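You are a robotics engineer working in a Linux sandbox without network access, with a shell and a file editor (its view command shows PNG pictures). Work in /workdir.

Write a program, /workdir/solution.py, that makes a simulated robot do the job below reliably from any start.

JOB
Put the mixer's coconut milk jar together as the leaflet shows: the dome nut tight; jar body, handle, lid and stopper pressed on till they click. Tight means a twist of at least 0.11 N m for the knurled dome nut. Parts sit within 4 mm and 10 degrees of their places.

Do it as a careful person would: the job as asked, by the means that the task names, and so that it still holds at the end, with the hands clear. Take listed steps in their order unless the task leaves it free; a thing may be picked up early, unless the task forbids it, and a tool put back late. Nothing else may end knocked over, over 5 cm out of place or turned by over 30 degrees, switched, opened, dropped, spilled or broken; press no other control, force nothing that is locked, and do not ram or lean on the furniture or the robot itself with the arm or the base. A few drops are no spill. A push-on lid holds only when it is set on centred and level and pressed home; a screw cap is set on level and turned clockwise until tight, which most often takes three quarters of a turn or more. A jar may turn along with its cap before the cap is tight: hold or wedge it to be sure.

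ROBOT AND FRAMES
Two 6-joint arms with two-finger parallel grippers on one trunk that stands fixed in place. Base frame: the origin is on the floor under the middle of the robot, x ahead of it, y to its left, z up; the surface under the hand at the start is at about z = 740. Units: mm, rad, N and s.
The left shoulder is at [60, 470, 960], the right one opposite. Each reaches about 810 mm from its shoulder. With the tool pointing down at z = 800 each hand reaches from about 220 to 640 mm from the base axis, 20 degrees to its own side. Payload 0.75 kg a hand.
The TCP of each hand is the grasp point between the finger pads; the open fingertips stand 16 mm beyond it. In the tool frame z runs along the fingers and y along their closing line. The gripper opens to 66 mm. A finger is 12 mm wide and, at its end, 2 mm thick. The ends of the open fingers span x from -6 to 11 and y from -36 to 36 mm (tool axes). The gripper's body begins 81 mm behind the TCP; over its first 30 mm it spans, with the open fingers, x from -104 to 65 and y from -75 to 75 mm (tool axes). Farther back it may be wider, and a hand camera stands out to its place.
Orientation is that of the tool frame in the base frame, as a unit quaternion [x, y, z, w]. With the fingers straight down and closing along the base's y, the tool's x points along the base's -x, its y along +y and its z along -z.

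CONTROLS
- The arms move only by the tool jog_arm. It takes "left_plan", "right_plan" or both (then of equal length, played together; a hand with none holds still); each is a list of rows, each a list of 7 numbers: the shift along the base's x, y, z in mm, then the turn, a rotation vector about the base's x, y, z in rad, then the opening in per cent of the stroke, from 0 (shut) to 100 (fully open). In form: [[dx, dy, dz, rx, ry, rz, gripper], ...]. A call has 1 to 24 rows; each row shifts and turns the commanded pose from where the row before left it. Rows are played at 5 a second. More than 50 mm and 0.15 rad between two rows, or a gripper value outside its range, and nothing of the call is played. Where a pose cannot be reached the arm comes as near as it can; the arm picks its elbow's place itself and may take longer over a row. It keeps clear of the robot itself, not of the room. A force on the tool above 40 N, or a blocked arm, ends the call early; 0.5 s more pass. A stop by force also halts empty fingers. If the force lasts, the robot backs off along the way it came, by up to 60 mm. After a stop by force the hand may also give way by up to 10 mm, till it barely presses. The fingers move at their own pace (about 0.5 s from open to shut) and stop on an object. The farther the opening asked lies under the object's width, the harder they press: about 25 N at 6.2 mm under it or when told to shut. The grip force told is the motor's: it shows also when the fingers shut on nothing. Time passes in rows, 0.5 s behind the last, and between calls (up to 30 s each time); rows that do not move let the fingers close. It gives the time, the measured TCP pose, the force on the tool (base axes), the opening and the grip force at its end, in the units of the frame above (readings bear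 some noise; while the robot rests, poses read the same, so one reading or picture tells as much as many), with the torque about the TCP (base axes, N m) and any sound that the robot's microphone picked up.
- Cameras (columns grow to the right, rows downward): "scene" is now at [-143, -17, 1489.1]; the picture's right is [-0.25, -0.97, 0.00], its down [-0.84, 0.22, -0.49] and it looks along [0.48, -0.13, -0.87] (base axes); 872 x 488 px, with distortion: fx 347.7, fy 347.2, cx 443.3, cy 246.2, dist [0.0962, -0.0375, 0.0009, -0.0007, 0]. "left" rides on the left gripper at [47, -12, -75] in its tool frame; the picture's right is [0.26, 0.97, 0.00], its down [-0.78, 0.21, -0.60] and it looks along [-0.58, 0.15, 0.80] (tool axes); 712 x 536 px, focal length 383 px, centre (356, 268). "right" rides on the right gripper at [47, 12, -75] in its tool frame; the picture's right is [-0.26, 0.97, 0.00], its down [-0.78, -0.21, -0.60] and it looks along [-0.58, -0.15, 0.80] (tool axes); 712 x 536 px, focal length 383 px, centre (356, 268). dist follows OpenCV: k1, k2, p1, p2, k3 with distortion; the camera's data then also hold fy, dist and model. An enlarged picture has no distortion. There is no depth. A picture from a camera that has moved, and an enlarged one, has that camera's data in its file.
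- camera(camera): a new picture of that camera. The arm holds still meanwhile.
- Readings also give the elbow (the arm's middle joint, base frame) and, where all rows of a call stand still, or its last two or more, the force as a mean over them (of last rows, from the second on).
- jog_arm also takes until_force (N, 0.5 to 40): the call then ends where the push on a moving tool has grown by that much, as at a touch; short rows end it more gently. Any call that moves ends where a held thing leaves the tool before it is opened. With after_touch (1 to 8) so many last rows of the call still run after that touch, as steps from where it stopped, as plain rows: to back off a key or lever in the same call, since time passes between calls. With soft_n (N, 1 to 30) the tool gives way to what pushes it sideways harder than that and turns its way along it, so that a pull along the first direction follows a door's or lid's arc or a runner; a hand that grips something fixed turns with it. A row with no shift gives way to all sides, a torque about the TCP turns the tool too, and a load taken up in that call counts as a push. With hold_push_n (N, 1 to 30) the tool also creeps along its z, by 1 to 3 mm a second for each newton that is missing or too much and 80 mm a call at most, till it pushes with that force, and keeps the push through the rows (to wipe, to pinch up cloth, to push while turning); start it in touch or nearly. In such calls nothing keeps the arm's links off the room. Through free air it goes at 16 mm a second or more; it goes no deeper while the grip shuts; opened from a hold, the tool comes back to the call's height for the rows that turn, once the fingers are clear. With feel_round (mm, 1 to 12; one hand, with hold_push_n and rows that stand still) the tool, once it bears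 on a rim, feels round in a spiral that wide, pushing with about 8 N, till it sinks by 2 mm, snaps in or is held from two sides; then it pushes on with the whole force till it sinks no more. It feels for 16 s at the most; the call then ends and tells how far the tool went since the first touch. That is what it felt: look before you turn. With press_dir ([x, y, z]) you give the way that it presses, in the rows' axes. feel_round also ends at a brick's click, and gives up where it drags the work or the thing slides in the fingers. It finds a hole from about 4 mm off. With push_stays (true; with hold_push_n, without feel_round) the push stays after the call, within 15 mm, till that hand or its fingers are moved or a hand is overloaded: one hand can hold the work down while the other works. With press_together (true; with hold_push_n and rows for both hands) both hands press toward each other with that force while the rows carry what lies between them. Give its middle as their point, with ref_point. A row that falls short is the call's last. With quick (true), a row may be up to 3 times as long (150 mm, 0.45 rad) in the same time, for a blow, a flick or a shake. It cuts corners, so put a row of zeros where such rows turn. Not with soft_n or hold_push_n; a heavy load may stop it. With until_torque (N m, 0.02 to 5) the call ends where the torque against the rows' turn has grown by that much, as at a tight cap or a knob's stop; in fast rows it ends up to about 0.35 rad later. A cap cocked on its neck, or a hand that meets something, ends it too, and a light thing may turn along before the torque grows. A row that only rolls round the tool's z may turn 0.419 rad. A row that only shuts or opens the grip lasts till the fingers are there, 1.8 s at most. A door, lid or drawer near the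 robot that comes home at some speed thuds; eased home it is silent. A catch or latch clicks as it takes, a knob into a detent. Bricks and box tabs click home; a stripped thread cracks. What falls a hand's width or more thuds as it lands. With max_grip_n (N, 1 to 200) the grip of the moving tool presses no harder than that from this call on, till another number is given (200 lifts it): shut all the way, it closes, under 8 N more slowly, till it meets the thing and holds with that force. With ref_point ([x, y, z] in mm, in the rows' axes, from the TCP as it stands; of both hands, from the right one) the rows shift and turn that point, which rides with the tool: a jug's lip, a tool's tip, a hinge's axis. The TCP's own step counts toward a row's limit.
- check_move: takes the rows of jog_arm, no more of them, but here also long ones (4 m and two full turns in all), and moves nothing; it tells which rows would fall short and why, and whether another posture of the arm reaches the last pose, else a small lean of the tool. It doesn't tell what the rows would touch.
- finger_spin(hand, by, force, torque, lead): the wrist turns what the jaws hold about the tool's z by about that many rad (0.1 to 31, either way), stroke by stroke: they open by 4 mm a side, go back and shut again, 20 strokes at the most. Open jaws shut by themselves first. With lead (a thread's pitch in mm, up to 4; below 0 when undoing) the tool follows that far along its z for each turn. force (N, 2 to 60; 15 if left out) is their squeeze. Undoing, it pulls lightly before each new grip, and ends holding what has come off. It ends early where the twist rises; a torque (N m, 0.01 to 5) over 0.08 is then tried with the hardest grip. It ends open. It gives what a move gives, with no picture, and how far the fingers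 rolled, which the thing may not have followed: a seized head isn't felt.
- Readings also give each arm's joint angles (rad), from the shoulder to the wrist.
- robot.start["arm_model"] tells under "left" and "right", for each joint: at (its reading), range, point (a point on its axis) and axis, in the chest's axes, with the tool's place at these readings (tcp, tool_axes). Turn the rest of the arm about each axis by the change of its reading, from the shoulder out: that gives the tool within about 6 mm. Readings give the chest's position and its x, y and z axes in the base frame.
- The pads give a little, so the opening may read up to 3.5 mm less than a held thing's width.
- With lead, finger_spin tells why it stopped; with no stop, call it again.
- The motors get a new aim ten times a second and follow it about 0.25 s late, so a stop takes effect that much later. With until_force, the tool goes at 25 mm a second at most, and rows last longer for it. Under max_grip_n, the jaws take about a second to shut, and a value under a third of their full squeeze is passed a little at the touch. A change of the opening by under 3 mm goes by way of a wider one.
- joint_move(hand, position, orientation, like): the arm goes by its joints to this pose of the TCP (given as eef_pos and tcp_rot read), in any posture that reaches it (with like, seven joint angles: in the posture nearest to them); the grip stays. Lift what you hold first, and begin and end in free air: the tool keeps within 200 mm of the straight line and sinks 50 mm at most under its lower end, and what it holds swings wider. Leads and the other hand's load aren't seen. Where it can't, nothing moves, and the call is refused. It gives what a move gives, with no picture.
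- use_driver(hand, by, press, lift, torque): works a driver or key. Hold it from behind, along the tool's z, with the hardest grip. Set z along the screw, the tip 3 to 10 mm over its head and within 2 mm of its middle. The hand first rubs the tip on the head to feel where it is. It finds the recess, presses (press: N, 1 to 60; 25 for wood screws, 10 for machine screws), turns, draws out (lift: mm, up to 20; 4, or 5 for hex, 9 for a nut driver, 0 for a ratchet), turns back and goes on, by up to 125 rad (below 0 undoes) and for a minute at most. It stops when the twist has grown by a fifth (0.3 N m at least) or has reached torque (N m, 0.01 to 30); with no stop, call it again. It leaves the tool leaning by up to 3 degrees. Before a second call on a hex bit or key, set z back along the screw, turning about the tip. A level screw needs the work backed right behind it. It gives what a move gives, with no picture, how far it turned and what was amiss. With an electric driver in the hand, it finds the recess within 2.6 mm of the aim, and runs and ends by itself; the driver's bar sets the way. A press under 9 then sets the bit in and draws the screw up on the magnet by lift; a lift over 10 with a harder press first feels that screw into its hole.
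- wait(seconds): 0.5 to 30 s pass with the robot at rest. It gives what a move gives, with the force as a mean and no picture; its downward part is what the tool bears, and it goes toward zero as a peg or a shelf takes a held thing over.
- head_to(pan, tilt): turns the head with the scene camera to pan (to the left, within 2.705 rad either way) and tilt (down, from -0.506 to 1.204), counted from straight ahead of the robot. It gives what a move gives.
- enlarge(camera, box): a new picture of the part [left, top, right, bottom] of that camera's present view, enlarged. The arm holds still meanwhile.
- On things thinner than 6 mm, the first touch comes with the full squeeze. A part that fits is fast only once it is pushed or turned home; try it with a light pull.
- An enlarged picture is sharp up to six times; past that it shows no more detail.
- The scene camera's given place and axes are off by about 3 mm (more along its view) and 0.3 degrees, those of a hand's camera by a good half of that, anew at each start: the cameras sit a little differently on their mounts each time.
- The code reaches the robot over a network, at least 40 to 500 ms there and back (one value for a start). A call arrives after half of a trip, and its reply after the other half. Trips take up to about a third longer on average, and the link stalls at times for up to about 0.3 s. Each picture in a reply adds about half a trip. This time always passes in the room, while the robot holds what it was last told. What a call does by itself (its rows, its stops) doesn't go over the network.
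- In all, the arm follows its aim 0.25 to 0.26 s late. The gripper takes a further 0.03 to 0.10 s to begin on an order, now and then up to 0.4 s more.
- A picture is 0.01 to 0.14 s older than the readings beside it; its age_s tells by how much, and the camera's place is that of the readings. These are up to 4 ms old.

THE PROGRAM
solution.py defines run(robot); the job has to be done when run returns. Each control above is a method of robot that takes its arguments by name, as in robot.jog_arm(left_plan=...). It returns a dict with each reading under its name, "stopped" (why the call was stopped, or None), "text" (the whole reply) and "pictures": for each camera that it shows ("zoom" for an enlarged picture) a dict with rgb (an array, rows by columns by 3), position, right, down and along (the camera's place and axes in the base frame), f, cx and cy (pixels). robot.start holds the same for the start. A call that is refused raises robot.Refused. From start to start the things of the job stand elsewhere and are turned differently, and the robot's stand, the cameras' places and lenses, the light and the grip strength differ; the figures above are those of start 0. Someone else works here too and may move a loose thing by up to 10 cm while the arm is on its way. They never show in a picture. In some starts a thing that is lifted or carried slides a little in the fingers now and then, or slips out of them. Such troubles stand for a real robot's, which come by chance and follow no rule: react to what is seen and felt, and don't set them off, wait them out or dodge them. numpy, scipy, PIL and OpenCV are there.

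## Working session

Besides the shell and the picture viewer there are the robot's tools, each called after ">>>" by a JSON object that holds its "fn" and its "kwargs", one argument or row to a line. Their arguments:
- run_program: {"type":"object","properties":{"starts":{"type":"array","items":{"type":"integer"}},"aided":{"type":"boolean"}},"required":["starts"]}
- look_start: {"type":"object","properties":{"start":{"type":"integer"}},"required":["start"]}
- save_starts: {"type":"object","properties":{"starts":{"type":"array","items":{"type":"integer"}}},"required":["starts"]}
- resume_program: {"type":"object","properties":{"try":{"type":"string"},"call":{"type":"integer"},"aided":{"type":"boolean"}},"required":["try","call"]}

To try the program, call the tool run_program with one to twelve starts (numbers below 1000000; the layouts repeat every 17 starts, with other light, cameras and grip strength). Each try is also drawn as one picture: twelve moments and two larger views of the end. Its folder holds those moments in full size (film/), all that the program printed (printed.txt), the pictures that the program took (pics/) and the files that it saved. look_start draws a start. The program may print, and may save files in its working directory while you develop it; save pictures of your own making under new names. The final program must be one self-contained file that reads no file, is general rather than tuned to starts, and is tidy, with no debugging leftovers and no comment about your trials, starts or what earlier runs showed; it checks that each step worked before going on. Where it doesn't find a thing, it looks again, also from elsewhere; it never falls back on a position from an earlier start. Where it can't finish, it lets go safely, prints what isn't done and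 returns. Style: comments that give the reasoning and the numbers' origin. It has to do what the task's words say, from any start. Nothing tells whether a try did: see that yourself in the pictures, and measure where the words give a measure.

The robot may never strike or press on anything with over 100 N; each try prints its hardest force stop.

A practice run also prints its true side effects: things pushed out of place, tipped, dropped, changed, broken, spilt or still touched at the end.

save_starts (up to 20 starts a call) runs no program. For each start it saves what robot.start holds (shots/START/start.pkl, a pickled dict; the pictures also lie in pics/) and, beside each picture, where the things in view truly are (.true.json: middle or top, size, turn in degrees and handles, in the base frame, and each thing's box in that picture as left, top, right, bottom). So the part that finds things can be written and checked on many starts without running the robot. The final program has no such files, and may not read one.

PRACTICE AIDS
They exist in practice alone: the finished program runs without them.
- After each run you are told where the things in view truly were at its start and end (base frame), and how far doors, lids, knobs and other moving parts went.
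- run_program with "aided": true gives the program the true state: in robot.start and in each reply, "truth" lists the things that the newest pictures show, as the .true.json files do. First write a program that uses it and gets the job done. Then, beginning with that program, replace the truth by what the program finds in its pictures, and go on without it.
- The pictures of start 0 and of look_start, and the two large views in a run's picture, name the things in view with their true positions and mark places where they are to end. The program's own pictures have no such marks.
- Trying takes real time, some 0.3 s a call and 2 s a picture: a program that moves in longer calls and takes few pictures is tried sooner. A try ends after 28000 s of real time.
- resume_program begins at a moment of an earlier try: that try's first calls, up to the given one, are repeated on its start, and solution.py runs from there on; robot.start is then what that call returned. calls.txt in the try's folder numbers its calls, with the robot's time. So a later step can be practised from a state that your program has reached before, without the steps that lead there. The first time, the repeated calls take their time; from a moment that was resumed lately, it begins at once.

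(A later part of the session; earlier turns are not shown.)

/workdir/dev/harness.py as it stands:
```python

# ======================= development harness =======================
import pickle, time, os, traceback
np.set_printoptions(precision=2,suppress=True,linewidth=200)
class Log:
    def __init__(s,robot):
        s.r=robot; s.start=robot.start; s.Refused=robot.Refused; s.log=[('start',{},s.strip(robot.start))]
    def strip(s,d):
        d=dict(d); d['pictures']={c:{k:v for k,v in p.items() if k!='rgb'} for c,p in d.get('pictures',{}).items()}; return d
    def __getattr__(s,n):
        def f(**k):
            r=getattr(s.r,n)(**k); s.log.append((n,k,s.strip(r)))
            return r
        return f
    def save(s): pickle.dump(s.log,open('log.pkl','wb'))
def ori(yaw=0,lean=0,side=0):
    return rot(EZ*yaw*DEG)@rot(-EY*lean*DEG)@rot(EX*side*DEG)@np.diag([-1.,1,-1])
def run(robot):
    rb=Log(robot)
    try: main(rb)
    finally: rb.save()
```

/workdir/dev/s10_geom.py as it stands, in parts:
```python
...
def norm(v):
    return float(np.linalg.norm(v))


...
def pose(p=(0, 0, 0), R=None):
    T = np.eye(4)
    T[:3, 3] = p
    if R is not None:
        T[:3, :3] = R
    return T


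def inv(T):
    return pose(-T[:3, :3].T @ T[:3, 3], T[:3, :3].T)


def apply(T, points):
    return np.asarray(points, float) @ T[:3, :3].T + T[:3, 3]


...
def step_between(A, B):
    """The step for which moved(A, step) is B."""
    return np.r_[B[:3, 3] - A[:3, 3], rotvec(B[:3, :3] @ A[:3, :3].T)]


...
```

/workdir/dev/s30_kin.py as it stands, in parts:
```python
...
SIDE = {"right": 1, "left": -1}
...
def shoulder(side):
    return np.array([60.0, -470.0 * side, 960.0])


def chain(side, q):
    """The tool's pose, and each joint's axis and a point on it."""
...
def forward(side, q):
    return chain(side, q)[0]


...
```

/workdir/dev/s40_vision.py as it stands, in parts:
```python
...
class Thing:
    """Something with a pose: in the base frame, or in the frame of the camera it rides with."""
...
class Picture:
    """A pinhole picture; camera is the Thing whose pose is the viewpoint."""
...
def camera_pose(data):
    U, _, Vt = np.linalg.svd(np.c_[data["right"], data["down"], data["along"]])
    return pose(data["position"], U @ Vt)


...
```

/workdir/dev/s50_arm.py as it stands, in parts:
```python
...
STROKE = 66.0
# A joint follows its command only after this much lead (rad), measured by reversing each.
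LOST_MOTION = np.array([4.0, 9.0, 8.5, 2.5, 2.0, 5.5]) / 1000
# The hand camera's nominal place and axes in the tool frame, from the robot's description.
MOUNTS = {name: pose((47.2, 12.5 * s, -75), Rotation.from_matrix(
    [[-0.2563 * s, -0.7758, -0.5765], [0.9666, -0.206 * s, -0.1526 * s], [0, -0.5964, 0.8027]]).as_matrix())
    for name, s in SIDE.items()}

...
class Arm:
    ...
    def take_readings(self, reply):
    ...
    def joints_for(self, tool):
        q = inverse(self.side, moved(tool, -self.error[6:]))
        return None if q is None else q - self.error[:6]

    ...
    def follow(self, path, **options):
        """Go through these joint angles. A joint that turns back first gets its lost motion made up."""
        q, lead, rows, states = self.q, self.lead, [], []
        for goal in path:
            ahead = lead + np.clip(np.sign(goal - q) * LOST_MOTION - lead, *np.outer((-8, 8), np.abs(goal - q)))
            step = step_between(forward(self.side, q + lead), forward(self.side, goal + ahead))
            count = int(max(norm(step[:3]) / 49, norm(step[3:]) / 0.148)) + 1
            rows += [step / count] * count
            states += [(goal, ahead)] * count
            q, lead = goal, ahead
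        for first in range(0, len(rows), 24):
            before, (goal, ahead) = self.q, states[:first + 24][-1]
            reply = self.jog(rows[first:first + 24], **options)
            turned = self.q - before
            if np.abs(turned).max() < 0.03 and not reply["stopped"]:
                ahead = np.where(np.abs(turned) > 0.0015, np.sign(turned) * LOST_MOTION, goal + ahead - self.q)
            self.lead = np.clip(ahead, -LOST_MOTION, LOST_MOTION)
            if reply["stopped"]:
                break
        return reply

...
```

```bash
cd /workdir/dev; python3 - <<'E'
s=open('s50_arm.py').read()
s=s.replace('''# A joint follows its command only after this much lead (rad), measured by reversing each.
LOST_MOTION = np.array([4.0, 9.0, 8.5, 2.5, 2.0, 5.5]) / 1000
''','''# A joint follows its command only after this much lead (rad), measured by reversing
# each; the shoulder's grows with its load. And each ends a move with this scatter.
LOST_MOTION = np.array([4.0, 0.0, 7.5, 1.5, 1.0, 4.5]) / 1000
SHOULDER_LOST_MOTION_PER_MM = 0.026 / 1000
JOINT_SCATTER = np.array([1.5, 3.0, 3.5, 2.0, 3.0, 3.0]) / 1000
''')
s=s.replace('''        q, lead, rows, states = self.q, self.lead, [], []
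        for goal in path:
            ahead = lead + np.clip(np.sign(goal - q) * LOST_MOTION - lead,''','''        q, lead, rows, states = self.q, self.lead, [], []
        for goal in path:
            lost = LOST_MOTION.copy()
            lost[1] = SHOULDER_LOST_MOTION_PER_MM * norm((chain(self.side, goal)[2][4] - shoulder(self.side))[:2])
            ahead = lead + np.clip(np.sign(goal - q) * lost - lead,''')
s=s.replace("states += [(goal, ahead)] * count","states += [(goal, ahead, lost)] * count").replace("before, (goal, ahead) =","before, (goal, ahead, lost) =")
s=s.replace("np.sign(turned) * LOST_MOTION, goal","np.sign(turned) * lost, goal").replace("np.clip(ahead, -LOST_MOTION, LOST_MOTION)","np.clip(ahead, -lost, lost)")
s=s.rstrip()+'''

    def swing(self, start, end):
        """Joint angles from start to end, one set for each row. All joints turn evenly, so none meets a limit."""
        along = [forward(self.side, start + (end - start) * share) for share in np.linspace(0, 1, 9)]
        steps = np.array([step_between(a, b) for a, b in zip(along, along[1:])])
        count = int(8 * max(np.linalg.norm(steps[:, :3], axis=1).max() / 42, np.linalg.norm(steps[:, 3:], axis=1).max() / 0.135)) + 1
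        return [start + (end - start) * (k + 1) / count for k in range(count)]


'''
open('s50_arm.py','w').write(s)
E
cat > s55_link.py <<'E'
class Link:
    """The robot: passes calls on, keeps both arms' readings fresh and fetches pictures."""

    def __init__(self, robot):
        self.robot = robot
        self.arms = [Arm(self, name) for name in SIDE]
        for arm in self.arms:
            arm.take_readings(robot.start)
        self.lenses = {arm.name: self._lens(robot.start["pictures"][arm.name]) for arm in self.arms}
        self.head = Thing("scene camera", [])
        self.sounds = []

    @staticmethod
    def _lens(data):
        return {"f": data["f"], "centre": np.array([data["cx"], data["cy"]]), "dist": data.get("dist", (0, 0)),
                "size": np.array(data["rgb"].shape[1::-1])}

    def call(self, control, **arguments):
        reply = getattr(self.robot, control)(**arguments)
        if "left_eef_pos" in reply:
            for arm in self.arms:
                arm.take_readings(reply)
        return reply

    def turn_head(self, pan, tilt):
        self.call("head_to", pan=pan, tilt=tilt)
        data = self.call("camera", camera="scene")["pictures"]["scene"]
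        self.lenses["scene"], self.head.pose = self._lens(data), camera_pose(data)

    def _pixels(self, name, camera, points):
        lens, X = self.lenses[name], apply(inv(camera.pose), points)
        flat = X[:, :2] / np.maximum(X[:, 2:], 10)
        r2 = np.minimum(np.sum(flat ** 2, axis=1, keepdims=True), 1.5)
        pixels = lens["f"] * flat * (1 + lens["dist"][0] * r2 + lens["dist"][1] * r2 ** 2) + lens["centre"]
        return np.clip(pixels, 0, lens["size"])

    def _enlarged(self, name, middle, zoom):
        size = self.lenses[name]["size"]
        half = size / (2 * np.clip(zoom, 1, 6))
        middle = np.clip(middle, half, size - half)
        corners = [int(round(v)) for v in np.r_[middle - half, middle + half]]
        return self.call("enlarge", camera=name, box=corners)["pictures"]["zoom"]

    def picture(self, arm):
        return Picture(self.call("camera", camera=arm.name)["pictures"][arm.name], arm.camera)

    def close_up(self, arm, points):
        """An enlarged picture that just shows the points: from an arm's camera, or else from the head."""
        name, camera = ("scene", self.head) if arm is None else (arm.name, arm.camera)
        pixels = self._pixels(name, camera, points)
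        low, high = pixels.min(axis=0), pixels.max(axis=0)
        return Picture(self._enlarged(name, (low + high) / 2, (self.lenses[name]["size"] / (high - low + 1)).min()), camera)

    def mosaic(self, points, grid):
        """One large picture of the points from the head, pieced together from a grid of enlarged ones."""
        pixels = self._pixels("scene", self.head, points)
        low, cell = pixels.min(axis=0), np.ptp(pixels, axis=0) / grid
        zoom = (self.lenses["scene"]["size"] / (1.08 * cell)).min()
        tiles = [self._enlarged("scene", low + cell * (np.array(index) + 0.5), zoom) for index in np.ndindex(*grid)]
        return Picture(stitched(tiles), self.head)


def stitched(tiles):
    """Enlarged pictures share one viewpoint and have no distortion, so they differ by scale and shift only."""
    f = min(tile["f"] for tile in tiles)
    corners = [(np.array([(0, 0), tile["rgb"].shape[1::-1]]) - [tile["cx"], tile["cy"]]) * f / tile["f"] for tile in tiles]
    centre = -np.min(corners, axis=(0, 1))
    width, height = (np.max(corners, axis=(0, 1)) + centre).astype(int)
    rgb = np.zeros((height, width, 3), np.uint8)
    for tile, (corner, _) in zip(tiles, corners):
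        scale = f / tile["f"]
        warp = np.c_[np.eye(2) * scale, corner + centre + 0.5 * (scale - 1)]
        layer = cv2.warpAffine(tile["rgb"], warp, (width, height), flags=cv2.INTER_CUBIC, borderMode=cv2.BORDER_REPLICATE)
        covered = cv2.warpAffine(np.ones(tile["rgb"].shape[:2], np.uint8), warp, (width, height), flags=cv2.INTER_NEAREST)
        rgb[covered > 0] = layer[covered > 0]
    return {"rgb": rgb, "f": f, "cx": centre[0], "cy": centre[1]}


E
cat > e5.py <<'E'
def main(rb):
    L=Link(rb)
    for a in L.arms:
        a.follow(a.swing(a.q,a.joints_for(pose([250,-490*a.side-30,1060],ori(0)))))
    L.turn_head(-0.13,0.85)
    pts=[(x,y,z) for x in(200,730) for y in(-700,460) for z in (740,860)]
    p=L.mosaic(np.array(pts),(3,2))
    cv2.imwrite('mosaic.png',p.rgb[:,:,::-1]); pickle.dump(dict(f=p.f,cx=p.centre[0]+.5,cy=p.centre[1]+.5,pose=L.head.pose,truth=rb.start.get('truth'),q=[a.q for a in L.arms]),open('mosaic.pkl','wb'))
E
cat s10_geom.py s20_solids.py s25_parts.py s30_kin.py s40_vision.py s50_arm.py s55_link.py harness.py e5.py > ../solution.py; cd ..; python3 -c "exec(open('solution.py').read())"
```

```text
(no output)
```

>>> {"fn": "run_program", "kwargs": {
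  "starts": [23]
}}

```text
start 23: the program ran to its end; ended at 9 s after 10 calls; force stops 0; side effects: none; picture: runs/009_start23/film.png
truly, at the start (base frame, mm): jar foot middle [354.0, -227.0, 779.0], turned -70.0 degrees; black seal bush middle [287.0, -470.0, 763.0], turned -69.0 degrees; four-armed beater middle [333.0, -592.0, 763.0], turned -69.0 degrees; brass spacer middle [347.0, -447.0, 763.0], turned -69.0 degrees; two-armed beater middle [408.0, -563.0, 763.0], turned -69.0 degrees; red gasket middle [536.0, -578.0, 756.0], turned -13.0 degrees; filter sleeve middle [529.0, 167.0, 796.0], turned -14.0 degrees; knurled dome nut middle [575.0, -277.0, 750.0], turned -139.0 degrees; jar body middle [492.0, -29.0, 804.0], turned -77.0 degrees; jar handle middle [334.0, -24.0, 763.0], turned -31.0 degrees; milk jar lid middle [369.0, 162.0, 767.0], turned 61.0 degrees; white stopper middle [555.0, -341.0, 755.0], turned 105.0 degrees; jar parts board middle [371.0, 44.0, 788.0], turned -93.0 degrees; beater parts board middle [407.0, -505.0, 753.0], turned -69.0 degrees; jar leaflet middle [737.0, -288.0, 873.0], turned -90.0 degrees
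truly, at the end (base frame, mm): jar foot middle [354.0, -227.0, 779.0], turned -70.0 degrees; black seal bush middle [287.0, -470.0, 763.0], turned -69.0 degrees; four-armed beater middle [333.0, -592.0, 763.0], turned -69.0 degrees; brass spacer middle [347.0, -447.0, 763.0], turned -69.0 degrees; two-armed beater middle [408.0, -563.0, 763.0], turned -69.0 degrees; red gasket middle [536.0, -578.0, 756.0], turned -13.0 degrees; filter sleeve middle [529.0, 167.0, 796.0], turned -14.0 degrees; knurled dome nut middle [575.0, -277.0, 750.0], turned -139.0 degrees; jar body middle [492.0, -29.0, 804.0], turned -77.0 degrees; jar handle middle [334.0, -24.0, 763.0], turned -31.0 degrees; milk jar lid middle [369.0, 162.0, 767.0], turned 61.0 degrees; white stopper middle [555.0, -341.0, 755.0], turned 105.0 degrees; beater parts board middle [407.0, -505.0, 753.0], turned -69.0 degrees; brown carton right bottom flap middle [407.0, 658.0, 744.0], turned to -0.0 degrees (shut 90.0, open 0.0); brown carton back bottom flap middle [403.0, 691.0, 751.0], turned to 0.0 degrees (shut 90.0, open 0.0); red tape gun middle [522.0, 468.0, 769.0], turned 0.0 degrees
truly, parts that move: brown carton right bottom flap turns from 90 (shut) to 0 (open) degrees: -0 at the start, -0 to -0 on the way, -0 at the end; brown carton back bottom flap turns from 90 (shut) to 0 (open) degrees: 0 at the start, 0 to 0 on the way, 0 at the end
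```

```bash
cd /workdir; python3 -c "
import cv2,pickle
i=cv2.imread('runs/009_start23/mosaic.png');print(i.shape,pickle.load(open('runs/009_start23/mosaic.pkl','rb')));cv2.imwrite('pics/a.png',cv2.resize(i,None,fx=.6,fy=.6,interpolation=cv2.INTER_AREA))"
```

```text
(930, 2299, 3) {'f': 1317.3, 'cx': np.float64(1100.3599303399712), 'cy': np.float64(361.8), 'pose': array([[-1.29273718e-01, -7.45110131e-01,  6.54292900e-01,
        -1.29500000e+02],
       [-9.91608948e-01,  9.71300973e-02, -8.53079035e-02,
        -1.01000000e+01],
       [ 1.22501163e-05, -6.59830764e-01, -7.51414242e-01,
         1.50380000e+03],
       [ 0.00000000e+00,  0.00000000e+00,  0.00000000e+00,
         1.00000000e+00]]), 'truth': None, 'q': [array([-0.26920897, -0.54133399,  2.06813655,  0.012     ,  1.616     ,
       -0.271     ]), array([ 0.0259104 , -0.56148112,  2.06185579,  0.021     ,  1.642     ,
        0.03      ])]}
```

View /workdir/pics/a.png

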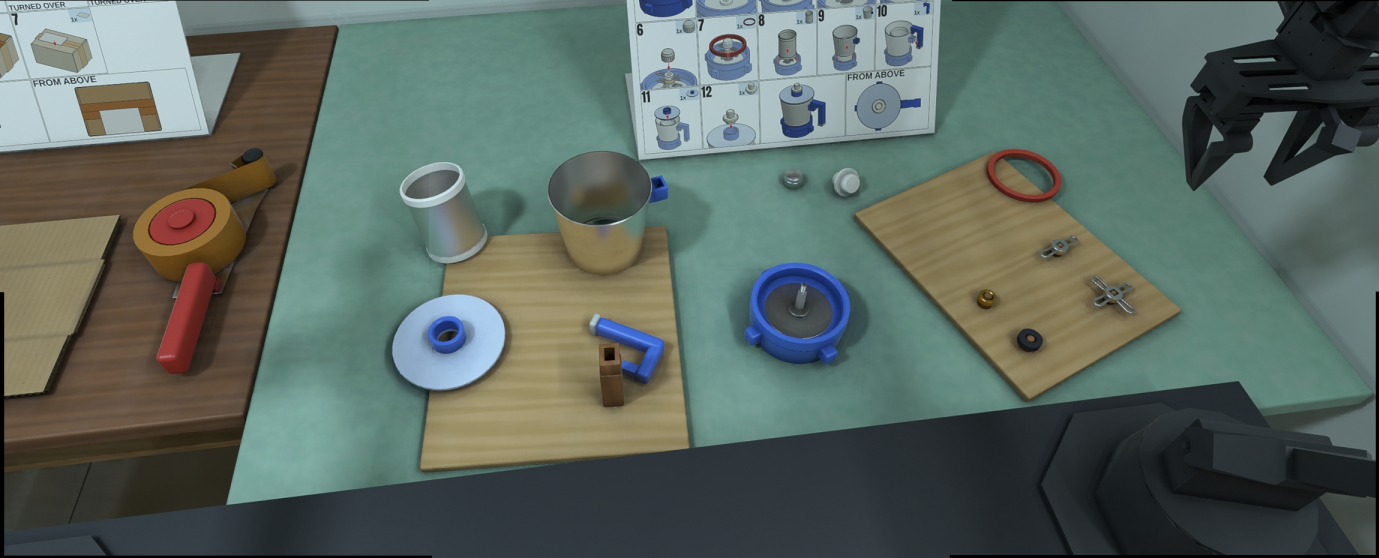

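>>> {"fn": "run_program", "kwargs": {
  "starts": [17,18,19,20,21,22,24,25,26,27,28,29]
}}

```text
start 17: the program ran to its end; ended at 11 s after 10 calls; force stops 0; side effects: none; picture: runs/010_start17/film.png
truly, at the start (base frame, mm): jar foot middle [456.0, -72.0, 779.0], turned -103.0 degrees; black seal bush middle [328.0, -251.0, 763.0], turned -86.0 degrees; four-armed beater middle [337.0, -380.0, 763.0], turned -86.0 degrees; brass spacer middle [393.0, -246.0, 763.0], turned -86.0 degrees; two-armed beater middle [417.0, -375.0, 763.0], turned -86.0 degrees; red gasket middle [503.0, -368.0, 756.0], turned -108.0 degrees; filter sleeve middle [534.0, 298.0, 801.0], turned 103.0 degrees; knurled dome nut middle [282.0, -247.0, 762.0], turned -24.0 degrees; jar body middle [520.0, 152.0, 804.0], turned -97.0 degrees; jar handle middle [355.0, -30.0, 755.0], turned -164.0 degrees; milk jar lid middle [392.0, 292.0, 767.0], turned -97.0 degrees; white stopper middle [473.0, -250.0, 768.0], turned -171.0 degrees; beater parts board middle [433.0, -319.0, 753.0], turned -86.0 degrees; jar parts board middle [458.0, 216.0, 788.0], turned -97.0 degrees
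truly, at the end (base frame, mm): jar foot middle [456.0, -72.0, 779.0], turned -103.0 degrees; black seal bush middle [328.0, -251.0, 763.0], turned -86.0 degrees; four-armed beater middle [337.0, -380.0, 763.0], turned -86.0 degrees; brass spacer middle [393.0, -246.0, 763.0], turned -86.0 degrees; two-armed beater middle [417.0, -375.0, 763.0], turned -86.0 degrees; red gasket middle [503.0, -368.0, 756.0], turned -108.0 degrees; filter sleeve middle [534.0, 298.0, 801.0], turned 103.0 degrees; knurled dome nut middle [282.0, -247.0, 762.0], turned -24.0 degrees; jar body middle [520.0, 152.0, 804.0], turned -97.0 degrees; jar handle middle [355.0, -30.0, 755.0], turned -164.0 degrees; milk jar lid middle [392.0, 292.0, 767.0], turned -97.0 degrees; white stopper middle [473.0, -250.0, 768.0], turned -171.0 degrees; beater parts board middle [433.0, -319.0, 753.0], turned -86.0 degrees

start 18: the program ran to its end; ended at 9 s after 10 calls; force stops 0; side effects: none; picture: runs/010_start18/film.png
truly, at the start (base frame, mm): jar foot middle [476.0, -47.0, 779.0], turned -91.0 degrees; black seal bush middle [338.0, -240.0, 763.0], turned -90.0 degrees; four-armed beater middle [338.0, -370.0, 763.0], turned -90.0 degrees; brass spacer middle [403.0, -240.0, 763.0], turned -90.0 degrees; two-armed beater middle [418.0, -370.0, 763.0], turned -90.0 degrees; red gasket middle [335.0, -142.0, 744.0], turned 79.0 degrees; filter sleeve middle [323.0, 110.0, 801.0], turned -59.0 degrees; knurled dome nut middle [582.0, -81.0, 750.0], turned 82.0 degrees; jar body middle [506.0, 353.0, 799.0], turned -157.0 degrees; jar handle middle [629.0, 198.0, 751.0], turned 90.0 degrees; milk jar lid middle [320.0, 266.0, 767.0], turned 178.0 degrees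; white stopper middle [479.0, -481.0, 755.0], turned 144.0 degrees; jar parts board middle [411.0, 179.0, 788.0], turned -93.0 degrees; beater parts board middle [438.0, -315.0, 753.0], turned -90.0 degrees
truly, at the end (base frame, mm): jar foot middle [476.0, -47.0, 779.0], turned -91.0 degrees; black seal bush middle [338.0, -240.0, 763.0], turned -90.0 degrees; four-armed beater middle [338.0, -370.0, 763.0], turned -90.0 degrees; brass spacer middle [403.0, -240.0, 763.0], turned -90.0 degrees; two-armed beater middle [418.0, -370.0, 763.0], turned -90.0 degrees; red gasket middle [335.0, -142.0, 744.0], turned 79.0 degrees; filter sleeve middle [323.0, 110.0, 801.0], turned -59.0 degrees; knurled dome nut middle [582.0, -81.0, 750.0], turned 82.0 degrees; jar body middle [506.0, 353.0, 799.0], turned -157.0 degrees; jar handle middle [629.0, 198.0, 751.0], turned 90.0 degrees; milk jar lid middle [320.0, 266.0, 767.0], turned 178.0 degrees; white stopper middle [479.0, -481.0, 755.0], turned 144.0 degrees; beater parts board middle [438.0, -315.0, 753.0], turned -90.0 degrees

start 19: the program ran to its end; ended at 8 s after 10 calls; force stops 0; side effects: none; picture: runs/010_start19/film.png
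truly, at the start (base frame, mm): jar foot middle [361.0, -80.0, 779.0], turned -106.0 degrees; black seal bush middle [309.0, -264.0, 763.0], turned -88.0 degrees; four-armed beater middle [314.0, -394.0, 763.0], turned -88.0 degrees; brass spacer middle [374.0, -262.0, 763.0], turned -88.0 degrees; two-armed beater middle [393.0, -391.0, 763.0], turned -88.0 degrees; red gasket middle [536.0, -416.0, 756.0], turned 146.0 degrees; filter sleeve middle [501.0, 348.0, 795.0], turned 135.0 degrees; knurled dome nut middle [470.0, -154.0, 752.0], turned -4.0 degrees; jar body middle [555.0, 109.0, 804.0], turned 116.0 degrees; jar handle middle [487.0, -2.0, 755.0], turned -22.0 degrees; milk jar lid middle [361.0, 208.0, 767.0], turned 98.0 degrees; white stopper middle [624.0, -102.0, 756.0], turned 77.0 degrees; jar parts board middle [438.0, 180.0, 788.0], turned -90.0 degrees; beater parts board middle [412.0, -335.0, 753.0], turned -88.0 degrees
truly, at the end (base frame, mm): jar foot middle [361.0, -80.0, 779.0], turned -106.0 degrees; black seal bush middle [309.0, -264.0, 763.0], turned -88.0 degrees; four-armed beater middle [314.0, -394.0, 763.0], turned -88.0 degrees; brass spacer middle [374.0, -262.0, 763.0], turned -88.0 degrees; two-armed beater middle [393.0, -391.0, 763.0], turned -88.0 degrees; red gasket middle [536.0, -416.0, 756.0], turned 146.0 degrees; filter sleeve middle [501.0, 348.0, 795.0], turned 135.0 degrees; knurled dome nut middle [470.0, -154.0, 752.0], turned -4.0 degrees; jar body middle [555.0, 109.0, 804.0], turned 116.0 degrees; jar handle middle [487.0, -2.0, 755.0], turned -22.0 degrees; milk jar lid middle [361.0, 208.0, 767.0], turned 98.0 degrees; white stopper middle [624.0, -102.0, 756.0], turned 77.0 degrees; beater parts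 board middle [412.0, -335.0, 753.0], turned -88.0 degrees

start 20: the program ran to its end; ended at 8 s after 10 calls; force stops 0; side effects: none; picture: runs/010_start20/film.png
truly, at the start (base frame, mm): jar foot middle [423.0, -125.0, 779.0], turned 1.0 degrees; black seal bush middle [407.0, -257.0, 763.0], turned -95.0 degrees; four-armed beater middle [395.0, -386.0, 763.0], turned -95.0 degrees; brass spacer middle [472.0, -263.0, 763.0], turned -95.0 degrees; two-armed beater middle [475.0, -394.0, 763.0], turned -95.0 degrees; red gasket middle [646.0, -437.0, 754.0], turned 23.0 degrees; filter sleeve middle [627.0, 240.0, 801.0], turned -24.0 degrees; knurled dome nut middle [547.0, -449.0, 762.0], turned -49.0 degrees; jar body middle [608.0, 77.0, 804.0], turned 155.0 degrees; jar handle middle [386.0, 9.0, 763.0], turned 100.0 degrees; milk jar lid middle [468.0, 265.0, 767.0], turned -97.0 degrees; white stopper middle [635.0, -64.0, 756.0], turned -132.0 degrees; beater parts board middle [500.0, -341.0, 753.0], turned -95.0 degrees; jar parts board middle [501.0, 144.0, 788.0], turned -88.0 degrees
truly, at the end (base frame, mm): jar foot middle [423.0, -125.0, 779.0], turned 1.0 degrees; black seal bush middle [407.0, -257.0, 763.0], turned -95.0 degrees; four-armed beater middle [395.0, -386.0, 763.0], turned -95.0 degrees; brass spacer middle [472.0, -263.0, 763.0], turned -95.0 degrees; two-armed beater middle [475.0, -394.0, 763.0], turned -95.0 degrees; red gasket middle [646.0, -437.0, 754.0], turned 23.0 degrees; filter sleeve middle [627.0, 240.0, 801.0], turned -24.0 degrees; knurled dome nut middle [547.0, -449.0, 762.0], turned -49.0 degrees; jar body middle [608.0, 77.0, 804.0], turned 155.0 degrees; jar handle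 middle [386.0, 9.0, 763.0], turned 100.0 degrees; milk jar lid middle [468.0, 265.0, 767.0], turned -97.0 degrees; white stopper middle [635.0, -64.0, 756.0], turned -132.0 degrees; beater parts board middle [500.0, -341.0, 753.0], turned -95.0 degrees

start 21: the program ran to its end; ended at 11 s after 10 calls; force stops 0; side effects: none; picture: runs/010_start21/film.png
truly, at the start (base frame, mm): jar foot middle [443.0, -119.0, 779.0], turned 85.0 degrees; black seal bush middle [372.0, -305.0, 763.0], turned -86.0 degrees; four-armed beater middle [381.0, -434.0, 763.0], turned -86.0 degrees; brass spacer middle [436.0, -300.0, 763.0], turned -86.0 degrees; two-armed beater middle [461.0, -428.0, 763.0], turned -86.0 degrees; red gasket middle [636.0, -477.0, 752.0], turned 12.0 degrees; filter sleeve middle [613.0, 219.0, 801.0], turned -54.0 degrees; knurled dome nut middle [657.0, -339.0, 750.0], turned 83.0 degrees; jar body middle [591.0, 64.0, 804.0], turned -111.0 degrees; jar handle middle [554.0, -176.0, 755.0], turned 86.0 degrees; milk jar lid middle [458.0, 245.0, 767.0], turned 82.0 degrees; white stopper middle [656.0, -86.0, 756.0], turned -83.0 degrees; jar parts board middle [470.0, 134.0, 788.0], turned -88.0 degrees; beater parts board middle [477.0, -372.0, 753.0], turned -86.0 degrees
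truly, at the end (base frame, mm): jar foot middle [443.0, -119.0, 779.0], turned 85.0 degrees; black seal bush middle [372.0, -305.0, 763.0], turned -86.0 degrees; four-armed beater middle [381.0, -434.0, 763.0], turned -86.0 degrees; brass spacer middle [436.0, -300.0, 763.0], turned -86.0 degrees; two-armed beater middle [461.0, -428.0, 763.0], turned -86.0 degrees; red gasket middle [636.0, -477.0, 752.0], turned 12.0 degrees; filter sleeve middle [613.0, 219.0, 801.0], turned -54.0 degrees; knurled dome nut middle [657.0, -339.0, 750.0], turned 83.0 degrees; jar body middle [591.0, 64.0, 804.0], turned -111.0 degrees; jar handle middle [554.0, -176.0, 755.0], turned 86.0 degrees; milk jar lid middle [458.0, 245.0, 767.0], turned 82.0 degrees; white stopper middle [656.0, -86.0, 756.0], turned -83.0 degrees; beater parts board middle [477.0, -372.0, 753.0], turned -86.0 degrees

start 22: the program ran to its end; ended at 8 s after 10 calls; force stops 0; side effects: none; picture: runs/010_start22/film.png
truly, at the start (base frame, mm): jar foot middle [420.0, -101.0, 779.0], turned 180.0 degrees; black seal bush middle [353.0, -263.0, 763.0], turned -86.0 degrees; four-armed beater middle [362.0, -392.0, 763.0], turned -86.0 degrees; brass spacer middle [418.0, -258.0, 763.0], turned -86.0 degrees; two-armed beater middle [442.0, -387.0, 763.0], turned -86.0 degrees; red gasket middle [527.0, -346.0, 756.0], turned -50.0 degrees; filter sleeve middle [611.0, 223.0, 789.0], turned 160.0 degrees; knurled dome nut middle [312.0, -159.0, 750.0], turned -25.0 degrees; jar body middle [489.0, 119.0, 804.0], turned -91.0 degrees; jar handle middle [576.0, 51.0, 762.0], turned -56.0 degrees; milk jar lid middle [365.0, 339.0, 763.0], turned -79.0 degrees; white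 stopper middle [617.0, -176.0, 756.0], turned -172.0 degrees; beater parts board middle [458.0, -330.0, 753.0], turned -86.0 degrees; jar parts board middle [420.0, 176.0, 788.0], turned -91.0 degrees
truly, at the end (base frame, mm): jar foot middle [420.0, -101.0, 779.0], turned 180.0 degrees; black seal bush middle [353.0, -263.0, 763.0], turned -86.0 degrees; four-armed beater middle [362.0, -392.0, 763.0], turned -86.0 degrees; brass spacer middle [418.0, -258.0, 763.0], turned -86.0 degrees; two-armed beater middle [442.0, -387.0, 763.0], turned -86.0 degrees; red gasket middle [527.0, -346.0, 756.0], turned -50.0 degrees; filter sleeve middle [611.0, 223.0, 789.0], turned 160.0 degrees; knurled dome nut middle [312.0, -159.0, 750.0], turned -25.0 degrees; jar body middle [489.0, 119.0, 804.0], turned -91.0 degrees; jar handle middle [576.0, 51.0, 762.0], turned -56.0 degrees; milk jar lid middle [365.0, 339.0, 763.0], turned -79.0 degrees; white stopper middle [617.0, -176.0, 756.0], turned -172.0 degrees; beater parts board middle [458.0, -330.0, 753.0], turned -86.0 degrees

start 24: the program ran to its end; ended at 9 s after 10 calls; force stops 0; side effects: none; picture: runs/010_start24/film.png
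truly, at the start (base frame, mm): jar foot middle [469.0, -154.0, 779.0], turned -78.0 degrees; black seal bush middle [288.0, -290.0, 763.0], turned -90.0 degrees; four-armed beater middle [288.0, -420.0, 763.0], turned -90.0 degrees; brass spacer middle [353.0, -290.0, 763.0], turned -90.0 degrees; two-armed beater middle [368.0, -420.0, 763.0], turned -90.0 degrees; red gasket middle [492.0, -373.0, 756.0], turned -175.0 degrees; filter sleeve middle [529.0, 289.0, 795.0], turned 100.0 degrees; knurled dome nut middle [573.0, -474.0, 750.0], turned 150.0 degrees; jar body middle [463.0, 40.0, 804.0], turned -111.0 degrees; jar handle middle [351.0, 28.0, 763.0], turned -174.0 degrees; milk jar lid middle [385.0, 242.0, 767.0], turned -76.0 degrees; white stopper middle [570.0, -263.0, 756.0], turned 157.0 degrees; jar parts board middle [380.0, 128.0, 788.0], turned -88.0 degrees; beater parts board middle [388.0, -365.0, 753.0], turned -90.0 degrees; jar leaflet middle [701.0, -112.0, 873.0], turned -92.0 degrees
truly, at the end (base frame, mm): jar foot middle [469.0, -154.0, 779.0], turned -78.0 degrees; black seal bush middle [288.0, -290.0, 763.0], turned -90.0 degrees; four-armed beater middle [288.0, -420.0, 763.0], turned -90.0 degrees; brass spacer middle [353.0, -290.0, 763.0], turned -90.0 degrees; two-armed beater middle [368.0, -420.0, 763.0], turned -90.0 degrees; red gasket middle [492.0, -373.0, 756.0], turned -175.0 degrees; filter sleeve middle [529.0, 289.0, 795.0], turned 100.0 degrees; knurled dome nut middle [573.0, -474.0, 750.0], turned 150.0 degrees; jar body middle [463.0, 40.0, 804.0], turned -111.0 degrees; jar handle middle [351.0, 28.0, 763.0], turned -174.0 degrees; milk jar lid middle [385.0, 242.0, 767.0], turned -76.0 degrees;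 white stopper middle [570.0, -263.0, 756.0], turned 157.0 degrees; beater parts board middle [388.0, -365.0, 753.0], turned -90.0 degrees; red tape gun middle [522.0, 568.0, 769.0], turned 0.0 degrees

start 25: the program ran to its end; ended at 10 s after 10 calls; force stops 0; side effects: none; picture: runs/010_start25/film.png
truly, at the start (base frame, mm): jar foot middle [372.0, -122.0, 779.0], turned 171.0 degrees; black seal bush middle [321.0, -266.0, 763.0], turned -89.0 degrees; four-armed beater middle [324.0, -396.0, 763.0], turned -89.0 degrees; brass spacer middle [386.0, -265.0, 763.0], turned -89.0 degrees; two-armed beater middle [404.0, -395.0, 763.0], turned -89.0 degrees; red gasket middle [564.0, -287.0, 756.0], turned 166.0 degrees; filter sleeve middle [590.0, 282.0, 796.0], turned -92.0 degrees; knurled dome nut middle [550.0, -171.0, 750.0], turned -98.0 degrees; jar body middle [563.0, 150.0, 804.0], turned -16.0 degrees; jar handle middle [575.0, -65.0, 751.0], turned -76.0 degrees; milk jar lid middle [371.0, 224.0, 767.0], turned -93.0 degrees; white stopper middle [363.0, -488.0, 756.0], turned 54.0 degrees; beater parts board middle [423.0, -339.0, 753.0], turned -89.0 degrees; jar parts board middle [443.0, 155.0, 788.0], turned -93.0 degrees
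truly, at the end (base frame, mm): jar foot middle [372.0, -122.0, 779.0], turned 171.0 degrees; black seal bush middle [321.0, -266.0, 763.0], turned -89.0 degrees; four-armed beater middle [324.0, -396.0, 763.0], turned -89.0 degrees; brass spacer middle [386.0, -265.0, 763.0], turned -89.0 degrees; two-armed beater middle [404.0, -395.0, 763.0], turned -89.0 degrees; red gasket middle [564.0, -287.0, 756.0], turned 166.0 degrees; filter sleeve middle [590.0, 282.0, 796.0], turned -92.0 degrees; knurled dome nut middle [550.0, -171.0, 750.0], turned -98.0 degrees; jar body middle [563.0, 150.0, 804.0], turned -16.0 degrees; jar handle middle [575.0, -65.0, 751.0], turned -76.0 degrees; milk jar lid middle [371.0, 224.0, 767.0], turned -93.0 degrees; white stopper middle [363.0, -488.0, 756.0], turned 54.0 degrees; beater parts board middle [423.0, -339.0, 753.0], turned -89.0 degrees

start 26: the program ran to its end; ended at 9 s after 10 calls; force stops 0; side effects: none; picture: runs/010_start26/film.png
truly, at the start (base frame, mm): jar foot middle [438.0, -65.0, 779.0], turned -90.0 degrees; black seal bush middle [300.0, -247.0, 763.0], turned -80.0 degrees; four-armed beater middle [322.0, -375.0, 763.0], turned -80.0 degrees; brass spacer middle [364.0, -236.0, 763.0], turned -80.0 degrees; two-armed beater middle [401.0, -362.0, 763.0], turned -80.0 degrees; red gasket middle [409.0, -450.0, 752.0], turned 10.0 degrees; filter sleeve middle [522.0, 273.0, 801.0], turned -27.0 degrees; knurled dome nut middle [537.0, -207.0, 762.0], turned 15.0 degrees; jar body middle [475.0, 86.0, 804.0], turned 3.0 degrees; jar handle middle [341.0, 212.0, 763.0], turned -176.0 degrees; milk jar lid middle [344.0, 331.0, 763.0], turned -168.0 degrees; white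 stopper middle [316.0, -185.0, 757.0], turned 19.0 degrees; jar parts board middle [420.0, 165.0, 788.0], turned -93.0 degrees; beater parts board middle [411.0, -304.0, 753.0], turned -80.0 degrees
truly, at the end (base frame, mm): jar foot middle [438.0, -65.0, 779.0], turned -90.0 degrees; black seal bush middle [300.0, -247.0, 763.0], turned -80.0 degrees; four-armed beater middle [322.0, -375.0, 763.0], turned -80.0 degrees; brass spacer middle [364.0, -236.0, 763.0], turned -80.0 degrees; two-armed beater middle [401.0, -362.0, 763.0], turned -80.0 degrees; red gasket middle [409.0, -450.0, 752.0], turned 10.0 degrees; filter sleeve middle [522.0, 273.0, 801.0], turned -27.0 degrees; knurled dome nut middle [537.0, -207.0, 762.0], turned 15.0 degrees; jar body middle [475.0, 86.0, 804.0], turned 3.0 degrees; jar handle middle [341.0, 212.0, 763.0], turned -176.0 degrees; milk jar lid middle [344.0, 331.0, 763.0], turned -168.0 degrees; white stopper middle [316.0, -185.0, 757.0], turned 19.0 degrees; beater parts board middle [411.0, -304.0, 753.0], turned -80.0 degrees; red tape gun middle [521.0, 619.0, 769.0], turned 0.0 degrees

start 27: the program ran to its end; ended at 10 s after 10 calls; force stops 0; side effects: none; picture: runs/010_start27/film.png
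truly, at the start (base frame, mm): jar foot middle [590.0, -200.0, 779.0], turned 80.0 degrees; black seal bush middle [389.0, -440.0, 763.0], turned -83.0 degrees; four-armed beater middle [405.0, -569.0, 763.0], turned -83.0 degrees; brass spacer middle [454.0, -432.0, 763.0], turned -83.0 degrees; two-armed beater middle [485.0, -559.0, 763.0], turned -83.0 degrees; red gasket middle [631.0, -399.0, 754.0], turned 103.0 degrees; filter sleeve middle [600.0, 201.0, 795.0], turned 43.0 degrees; knurled dome nut middle [464.0, -152.0, 750.0], turned 147.0 degrees; jar body middle [556.0, 1.0, 804.0], turned 176.0 degrees; jar handle middle [367.0, -2.0, 763.0], turned -172.0 degrees; milk jar lid middle [429.0, 184.0, 765.0], turned 34.0 degrees; white stopper middle [375.0, -301.0, 756.0], turned 156.0 degrees; jar parts board middle [474.0, 37.0, 788.0], turned -90.0 degrees
truly, at the end (base frame, mm): jar foot middle [590.0, -200.0, 779.0], turned 80.0 degrees; black seal bush middle [389.0, -440.0, 763.0], turned -83.0 degrees; four-armed beater middle [405.0, -569.0, 763.0], turned -83.0 degrees; brass spacer middle [454.0, -432.0, 763.0], turned -83.0 degrees; two-armed beater middle [485.0, -559.0, 763.0], turned -83.0 degrees; red gasket middle [631.0, -399.0, 754.0], turned 103.0 degrees; filter sleeve middle [600.0, 201.0, 795.0], turned 43.0 degrees; knurled dome nut middle [464.0, -152.0, 750.0], turned 147.0 degrees; jar body middle [556.0, 1.0, 804.0], turned 176.0 degrees; jar handle middle [367.0, -2.0, 763.0], turned -172.0 degrees; milk jar lid middle [429.0, 184.0, 765.0], turned 34.0 degrees; white stopper middle [375.0, -301.0, 756.0], turned 156.0 degrees; beater parts board middle [498.0, -502.0, 753.0], turned -83.0 degrees

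start 28: the program ran to its end; ended at 8 s after 10 calls; force stops 0; side effects: none; picture: runs/010_start28/film.png
truly, at the start (base frame, mm): jar foot middle [468.0, -75.0, 779.0], turned -90.0 degrees; black seal bush middle [321.0, -303.0, 763.0], turned -80.0 degrees; four-armed beater middle [344.0, -431.0, 763.0], turned -80.0 degrees; brass spacer middle [385.0, -292.0, 763.0], turned -80.0 degrees; two-armed beater middle [423.0, -417.0, 763.0], turned -80.0 degrees; red gasket middle [572.0, -362.0, 756.0], turned 117.0 degrees; filter sleeve middle [491.0, 340.0, 796.0], turned -60.0 degrees; knurled dome nut middle [364.0, -102.0, 750.0], turned 147.0 degrees; jar body middle [569.0, 179.0, 804.0], turned -172.0 degrees; jar handle middle [425.0, 7.0, 753.0], turned 118.0 degrees; milk jar lid middle [353.0, 333.0, 764.0], turned -103.0 degrees; white stopper middle [608.0, -242.0, 755.0], turned -46.0 degrees; jar parts board middle [438.0, 180.0, 788.0], turned -90.0 degrees; beater parts board middle [433.0, -359.0, 753.0], turned -80.0 degrees
truly, at the end (base frame, mm): jar foot middle [468.0, -75.0, 779.0], turned -90.0 degrees; black seal bush middle [321.0, -303.0, 763.0], turned -80.0 degrees; four-armed beater middle [344.0, -431.0, 763.0], turned -80.0 degrees; brass spacer middle [385.0, -292.0, 763.0], turned -80.0 degrees; two-armed beater middle [423.0, -417.0, 763.0], turned -80.0 degrees; red gasket middle [572.0, -362.0, 756.0], turned 117.0 degrees; filter sleeve middle [491.0, 340.0, 796.0], turned -60.0 degrees; knurled dome nut middle [364.0, -102.0, 750.0], turned 147.0 degrees; jar body middle [569.0, 179.0, 804.0], turned -172.0 degrees; jar handle middle [425.0, 7.0, 753.0], turned 118.0 degrees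; milk jar lid middle [353.0, 333.0, 764.0], turned -103.0 degrees; white stopper middle [608.0, -242.0, 755.0], turned -46.0 degrees; beater parts board middle [433.0, -359.0, 753.0], turned -80.0 degrees

start 29: the program ran to its end; ended at 11 s after 10 calls; force stops 0; side effects: none; picture: runs/010_start29/film.png
truly, at the start (base frame, mm): jar foot middle [479.0, -115.0, 779.0], turned -93.0 degrees; black seal bush middle [354.0, -330.0, 763.0], turned -92.0 degrees; four-armed beater middle [349.0, -460.0, 763.0], turned -92.0 degrees; brass spacer middle [419.0, -332.0, 763.0], turned -92.0 degrees; two-armed beater middle [429.0, -463.0, 763.0], turned -92.0 degrees; red gasket middle [481.0, -561.0, 751.0], turned -90.0 degrees; filter sleeve middle [608.0, 250.0, 797.0], turned 176.0 degrees; knurled dome nut middle [349.0, -214.0, 750.0], turned -84.0 degrees; jar body middle [555.0, 81.0, 804.0], turned 20.0 degrees; jar handle middle [310.0, 167.0, 763.0], turned 14.0 degrees; milk jar lid middle [462.0, 335.0, 762.0], turned 77.0 degrees; white stopper middle [611.0, -70.0, 756.0], turned 99.0 degrees; jar parts board middle [439.0, 157.0, 788.0], turned -88.0 degrees; beater parts board middle [451.0, -409.0, 753.0], turned -92.0 degrees
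truly, at the end (base frame, mm): jar foot middle [479.0, -115.0, 779.0], turned -93.0 degrees; black seal bush middle [354.0, -330.0, 763.0], turned -92.0 degrees; four-armed beater middle [349.0, -460.0, 763.0], turned -92.0 degrees; brass spacer middle [419.0, -332.0, 763.0], turned -92.0 degrees; two-armed beater middle [429.0, -463.0, 763.0], turned -92.0 degrees; red gasket middle [481.0, -561.0, 751.0], turned -90.0 degrees; filter sleeve middle [608.0, 250.0, 797.0], turned 176.0 degrees; knurled dome nut middle [349.0, -214.0, 750.0], turned -84.0 degrees; jar body middle [555.0, 81.0, 804.0], turned 20.0 degrees; jar handle middle [310.0, 167.0, 763.0], turned 14.0 degrees; milk jar lid middle [462.0, 335.0, 762.0], turned 77.0 degrees; white stopper middle [611.0, -70.0, 756.0], turned 99.0 degrees; beater parts board middle [451.0, -409.0, 753.0], turned -92.0 degrees
```

>>> {"fn": "run_program", "kwargs": {
  "starts": [30,31,32,33]
}}

```text
start 30: the program ran to its end; ended at 10 s after 10 calls; force stops 0; side effects: none; picture: runs/011_start30/film.png
truly, at the start (base frame, mm): jar foot middle [374.0, -139.0, 779.0], turned -144.0 degrees; black seal bush middle [289.0, -296.0, 763.0], turned -90.0 degrees; four-armed beater middle [289.0, -426.0, 763.0], turned -90.0 degrees; brass spacer middle [354.0, -296.0, 763.0], turned -90.0 degrees; two-armed beater middle [369.0, -426.0, 763.0], turned -90.0 degrees; red gasket middle [450.0, -319.0, 756.0], turned -53.0 degrees; filter sleeve middle [506.0, 303.0, 796.0], turned -161.0 degrees; knurled dome nut middle [571.0, -340.0, 750.0], turned -27.0 degrees; jar body middle [504.0, 80.0, 804.0], turned 97.0 degrees; jar handle middle [306.0, -1.0, 795.0], turned -31.0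 degrees; milk jar lid middle [345.0, 268.0, 766.0], turned 122.0 degrees; white stopper middle [517.0, -196.0, 756.0], turned -90.0 degrees; jar parts board middle [417.0, 132.0, 788.0], turned -86.0 degrees; beater parts board middle [389.0, -371.0, 753.0], turned -90.0 degrees
truly, at the end (base frame, mm): jar foot middle [374.0, -139.0, 779.0], turned -144.0 degrees; black seal bush middle [289.0, -296.0, 763.0], turned -90.0 degrees; four-armed beater middle [289.0, -426.0, 763.0], turned -90.0 degrees; brass spacer middle [354.0, -296.0, 763.0], turned -90.0 degrees; two-armed beater middle [369.0, -426.0, 763.0], turned -90.0 degrees; red gasket middle [450.0, -319.0, 756.0], turned -53.0 degrees; filter sleeve middle [506.0, 303.0, 796.0], turned -161.0 degrees; knurled dome nut middle [571.0, -340.0, 750.0], turned -27.0 degrees; jar body middle [504.0, 80.0, 804.0], turned 97.0 degrees; jar handle middle [306.0, -1.0, 795.0], turned -31.0 degrees; milk jar lid middle [345.0, 268.0, 766.0], turned 122.0 degrees; white stopper middle [517.0, -196.0, 756.0], turned -90.0 degrees; beater parts board middle [389.0, -371.0, 753.0], turned -90.0 degrees; red tape gun middle [521.0, 569.0, 769.0], turned 0.0 degrees

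start 31: the program ran to its end; ended at 10 s after 10 calls; force stops 0; side effects: none; picture: runs/011_start31/film.png
truly, at the start (base frame, mm): jar foot middle [465.0, -181.0, 779.0], turned -10.0 degrees; black seal bush middle [288.0, -340.0, 763.0], turned -90.0 degrees; four-armed beater middle [288.0, -470.0, 763.0], turned -90.0 degrees; brass spacer middle [353.0, -340.0, 763.0], turned -90.0 degrees; two-armed beater middle [368.0, -470.0, 763.0], turned -90.0 degrees; red gasket middle [489.0, -542.0, 754.0], turned -39.0 degrees; filter sleeve middle [474.0, 260.0, 789.0], turned -120.0 degrees; knurled dome nut middle [502.0, -448.0, 762.0], turned 6.0 degrees; jar body middle [492.0, 14.0, 804.0], turned 162.0 degrees; jar handle middle [279.0, -187.0, 755.0], turned 131.0 degrees; milk jar lid middle [324.0, 223.0, 766.0], turned -167.0 degrees; white stopper middle [415.0, -435.0, 768.0], turned -95.0 degrees; jar parts board middle [365.0, 84.0, 788.0], turned -89.0 degrees; beater parts board middle [388.0, -415.0, 753.0], turned -90.0 degrees; jar leaflet middle [715.0, -239.0, 873.0], turned -85.0 degrees
truly, at the end (base frame, mm): jar foot middle [465.0, -181.0, 779.0], turned -10.0 degrees; black seal bush middle [288.0, -340.0, 763.0], turned -90.0 degrees; four-armed beater middle [288.0, -470.0, 763.0], turned -90.0 degrees; brass spacer middle [353.0, -340.0, 763.0], turned -90.0 degrees; two-armed beater middle [368.0, -470.0, 763.0], turned -90.0 degrees; red gasket middle [489.0, -542.0, 754.0], turned -39.0 degrees; filter sleeve middle [474.0, 260.0, 789.0], turned -120.0 degrees; knurled dome nut middle [502.0, -448.0, 762.0], turned 6.0 degrees; jar body middle [492.0, 14.0, 804.0], turned 162.0 degrees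; jar handle middle [279.0, -187.0, 755.0], turned 131.0 degrees; milk jar lid middle [324.0, 223.0, 766.0], turned -167.0 degrees; white stopper middle [415.0, -435.0, 768.0], turned -95.0 degrees; beater parts board middle [388.0, -415.0, 753.0], turned -90.0 degrees; red tape gun middle [522.0, 518.0, 769.0], turned 0.0 degrees; brown carton right bottom flap middle [407.0, 708.0, 744.0], turned to -0.0 degrees (shut 90.0, open 0.0)
truly, parts that move: brown carton right bottom flap turns from 90 (shut) to 0 (open) degrees: -0 at the start, -0 to -0 on the way, -0 at the end

start 32: the program ran to its end; ended at 8 s after 10 calls; force stops 0; side effects: none; picture: runs/011_start32/film.png
truly, at the start (base frame, mm): jar foot middle [540.0, -114.0, 779.0], turned -120.0 degrees; black seal bush middle [372.0, -273.0, 763.0], turned -92.0 degrees; four-armed beater middle [368.0, -403.0, 763.0], turned -92.0 degrees; brass spacer middle [437.0, -276.0, 763.0], turned -92.0 degrees; two-armed beater middle [448.0, -406.0, 763.0], turned -92.0 degrees; red gasket middle [576.0, -498.0, 752.0], turned -127.0 degrees; filter sleeve middle [635.0, 301.0, 795.0], turned -179.0 degrees; knurled dome nut middle [563.0, -251.0, 762.0], turned -175.0 degrees; jar body middle [625.0, 135.0, 804.0], turned 76.0 degrees; jar handle middle [422.0, -2.0, 762.0], turned -146.0 degrees; milk jar lid middle [445.0, 261.0, 767.0], turned -121.0 degrees; white stopper middle [399.0, -92.0, 756.0], turned -75.0 degrees; jar parts board middle [489.0, 133.0, 788.0], turned -88.0 degrees; beater parts board middle [470.0, -352.0, 753.0], turned -92.0 degrees
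truly, at the end (base frame, mm): jar foot middle [540.0, -114.0, 779.0], turned -120.0 degrees; black seal bush middle [372.0, -273.0, 763.0], turned -92.0 degrees; four-armed beater middle [368.0, -403.0, 763.0], turned -92.0 degrees; brass spacer middle [437.0, -276.0, 763.0], turned -92.0 degrees; two-armed beater middle [448.0, -406.0, 763.0], turned -92.0 degrees; red gasket middle [576.0, -498.0, 752.0], turned -127.0 degrees; filter sleeve middle [635.0, 301.0, 795.0], turned -179.0 degrees; knurled dome nut middle [563.0, -251.0, 762.0], turned -175.0 degrees; jar body middle [625.0, 135.0, 804.0], turned 76.0 degrees; jar handle middle [422.0, -2.0, 762.0], turned -146.0 degrees; milk jar lid middle [445.0, 261.0, 767.0], turned -121.0 degrees; white stopper middle [399.0, -92.0, 756.0], turned -75.0 degrees; beater parts board middle [470.0, -352.0, 753.0], turned -92.0 degrees

start 33: the program ran to its end; ended at 11 s after 10 calls; force stops 0; side effects: none; picture: runs/011_start33/film.png
truly, at the start (base frame, mm): jar foot middle [528.0, -188.0, 779.0], turned -94.0 degrees; black seal bush middle [371.0, -349.0, 763.0], turned -88.0 degrees; four-armed beater middle [374.0, -479.0, 763.0], turned -88.0 degrees; brass spacer middle [436.0, -348.0, 763.0], turned -88.0 degrees; two-armed beater middle [454.0, -477.0, 763.0], turned -88.0 degrees; red gasket middle [394.0, -269.0, 751.0], turned -88.0 degrees; filter sleeve middle [491.0, 217.0, 801.0], turned -160.0 degrees; knurled dome nut middle [344.0, -137.0, 750.0], turned -127.0 degrees; jar body middle [515.0, 41.0, 804.0], turned -84.0 degrees; jar handle middle [324.0, 124.0, 763.0], turned -127.0 degrees; milk jar lid middle [347.0, 247.0, 762.0], turned 117.0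 degrees; white stopper middle [569.0, -562.0, 756.0], turned -59.0 degrees; jar parts board middle [440.0, 89.0, 788.0], turned -84.0 degrees; beater parts board middle [473.0, -422.0, 753.0], turned -88.0 degrees
truly, at the end (base frame, mm): jar foot middle [528.0, -188.0, 779.0], turned -94.0 degrees; black seal bush middle [371.0, -349.0, 763.0], turned -88.0 degrees; four-armed beater middle [374.0, -479.0, 763.0], turned -88.0 degrees; brass spacer middle [436.0, -348.0, 763.0], turned -88.0 degrees; two-armed beater middle [454.0, -477.0, 763.0], turned -88.0 degrees; red gasket middle [394.0, -269.0, 751.0], turned -88.0 degrees; filter sleeve middle [491.0, 217.0, 801.0], turned -160.0 degrees; knurled dome nut middle [344.0, -137.0, 750.0], turned -127.0 degrees; jar body middle [515.0, 41.0, 804.0], turned -84.0 degrees; jar handle middle [324.0, 124.0, 763.0], turned -127.0 degrees; milk jar lid middle [347.0, 247.0, 762.0], turned 117.0 degrees; white stopper middle [569.0, -562.0, 756.0], turned -59.0 degrees; beater parts board middle [473.0, -422.0, 753.0], turned -88.0 degrees
```

```bash
cd /workdir; python3 -c "
import cv2,glob,numpy as np
exec(open('dev/dbg.py').read())
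F=sorted(glob.glob('runs/*/mosaic.png'),key=lambda f:int(f.split('start')[1].split('/')[0]))
I=[]
for f in F:
    i=cv2.imread(f); h,w=i.shape[:2]; i=cv2.resize(i[int(h*.05):int(h*.9),int(w*.17):int(w*.92)],(640,290),interpolation=cv2.INTER_AREA); cv2.putText(i,f.split('/')[1],(3,15),0,.5,(0,255,255)); I.append(i)
tile(I,3,'pics/a.png')"
```

```text
(no output)
```

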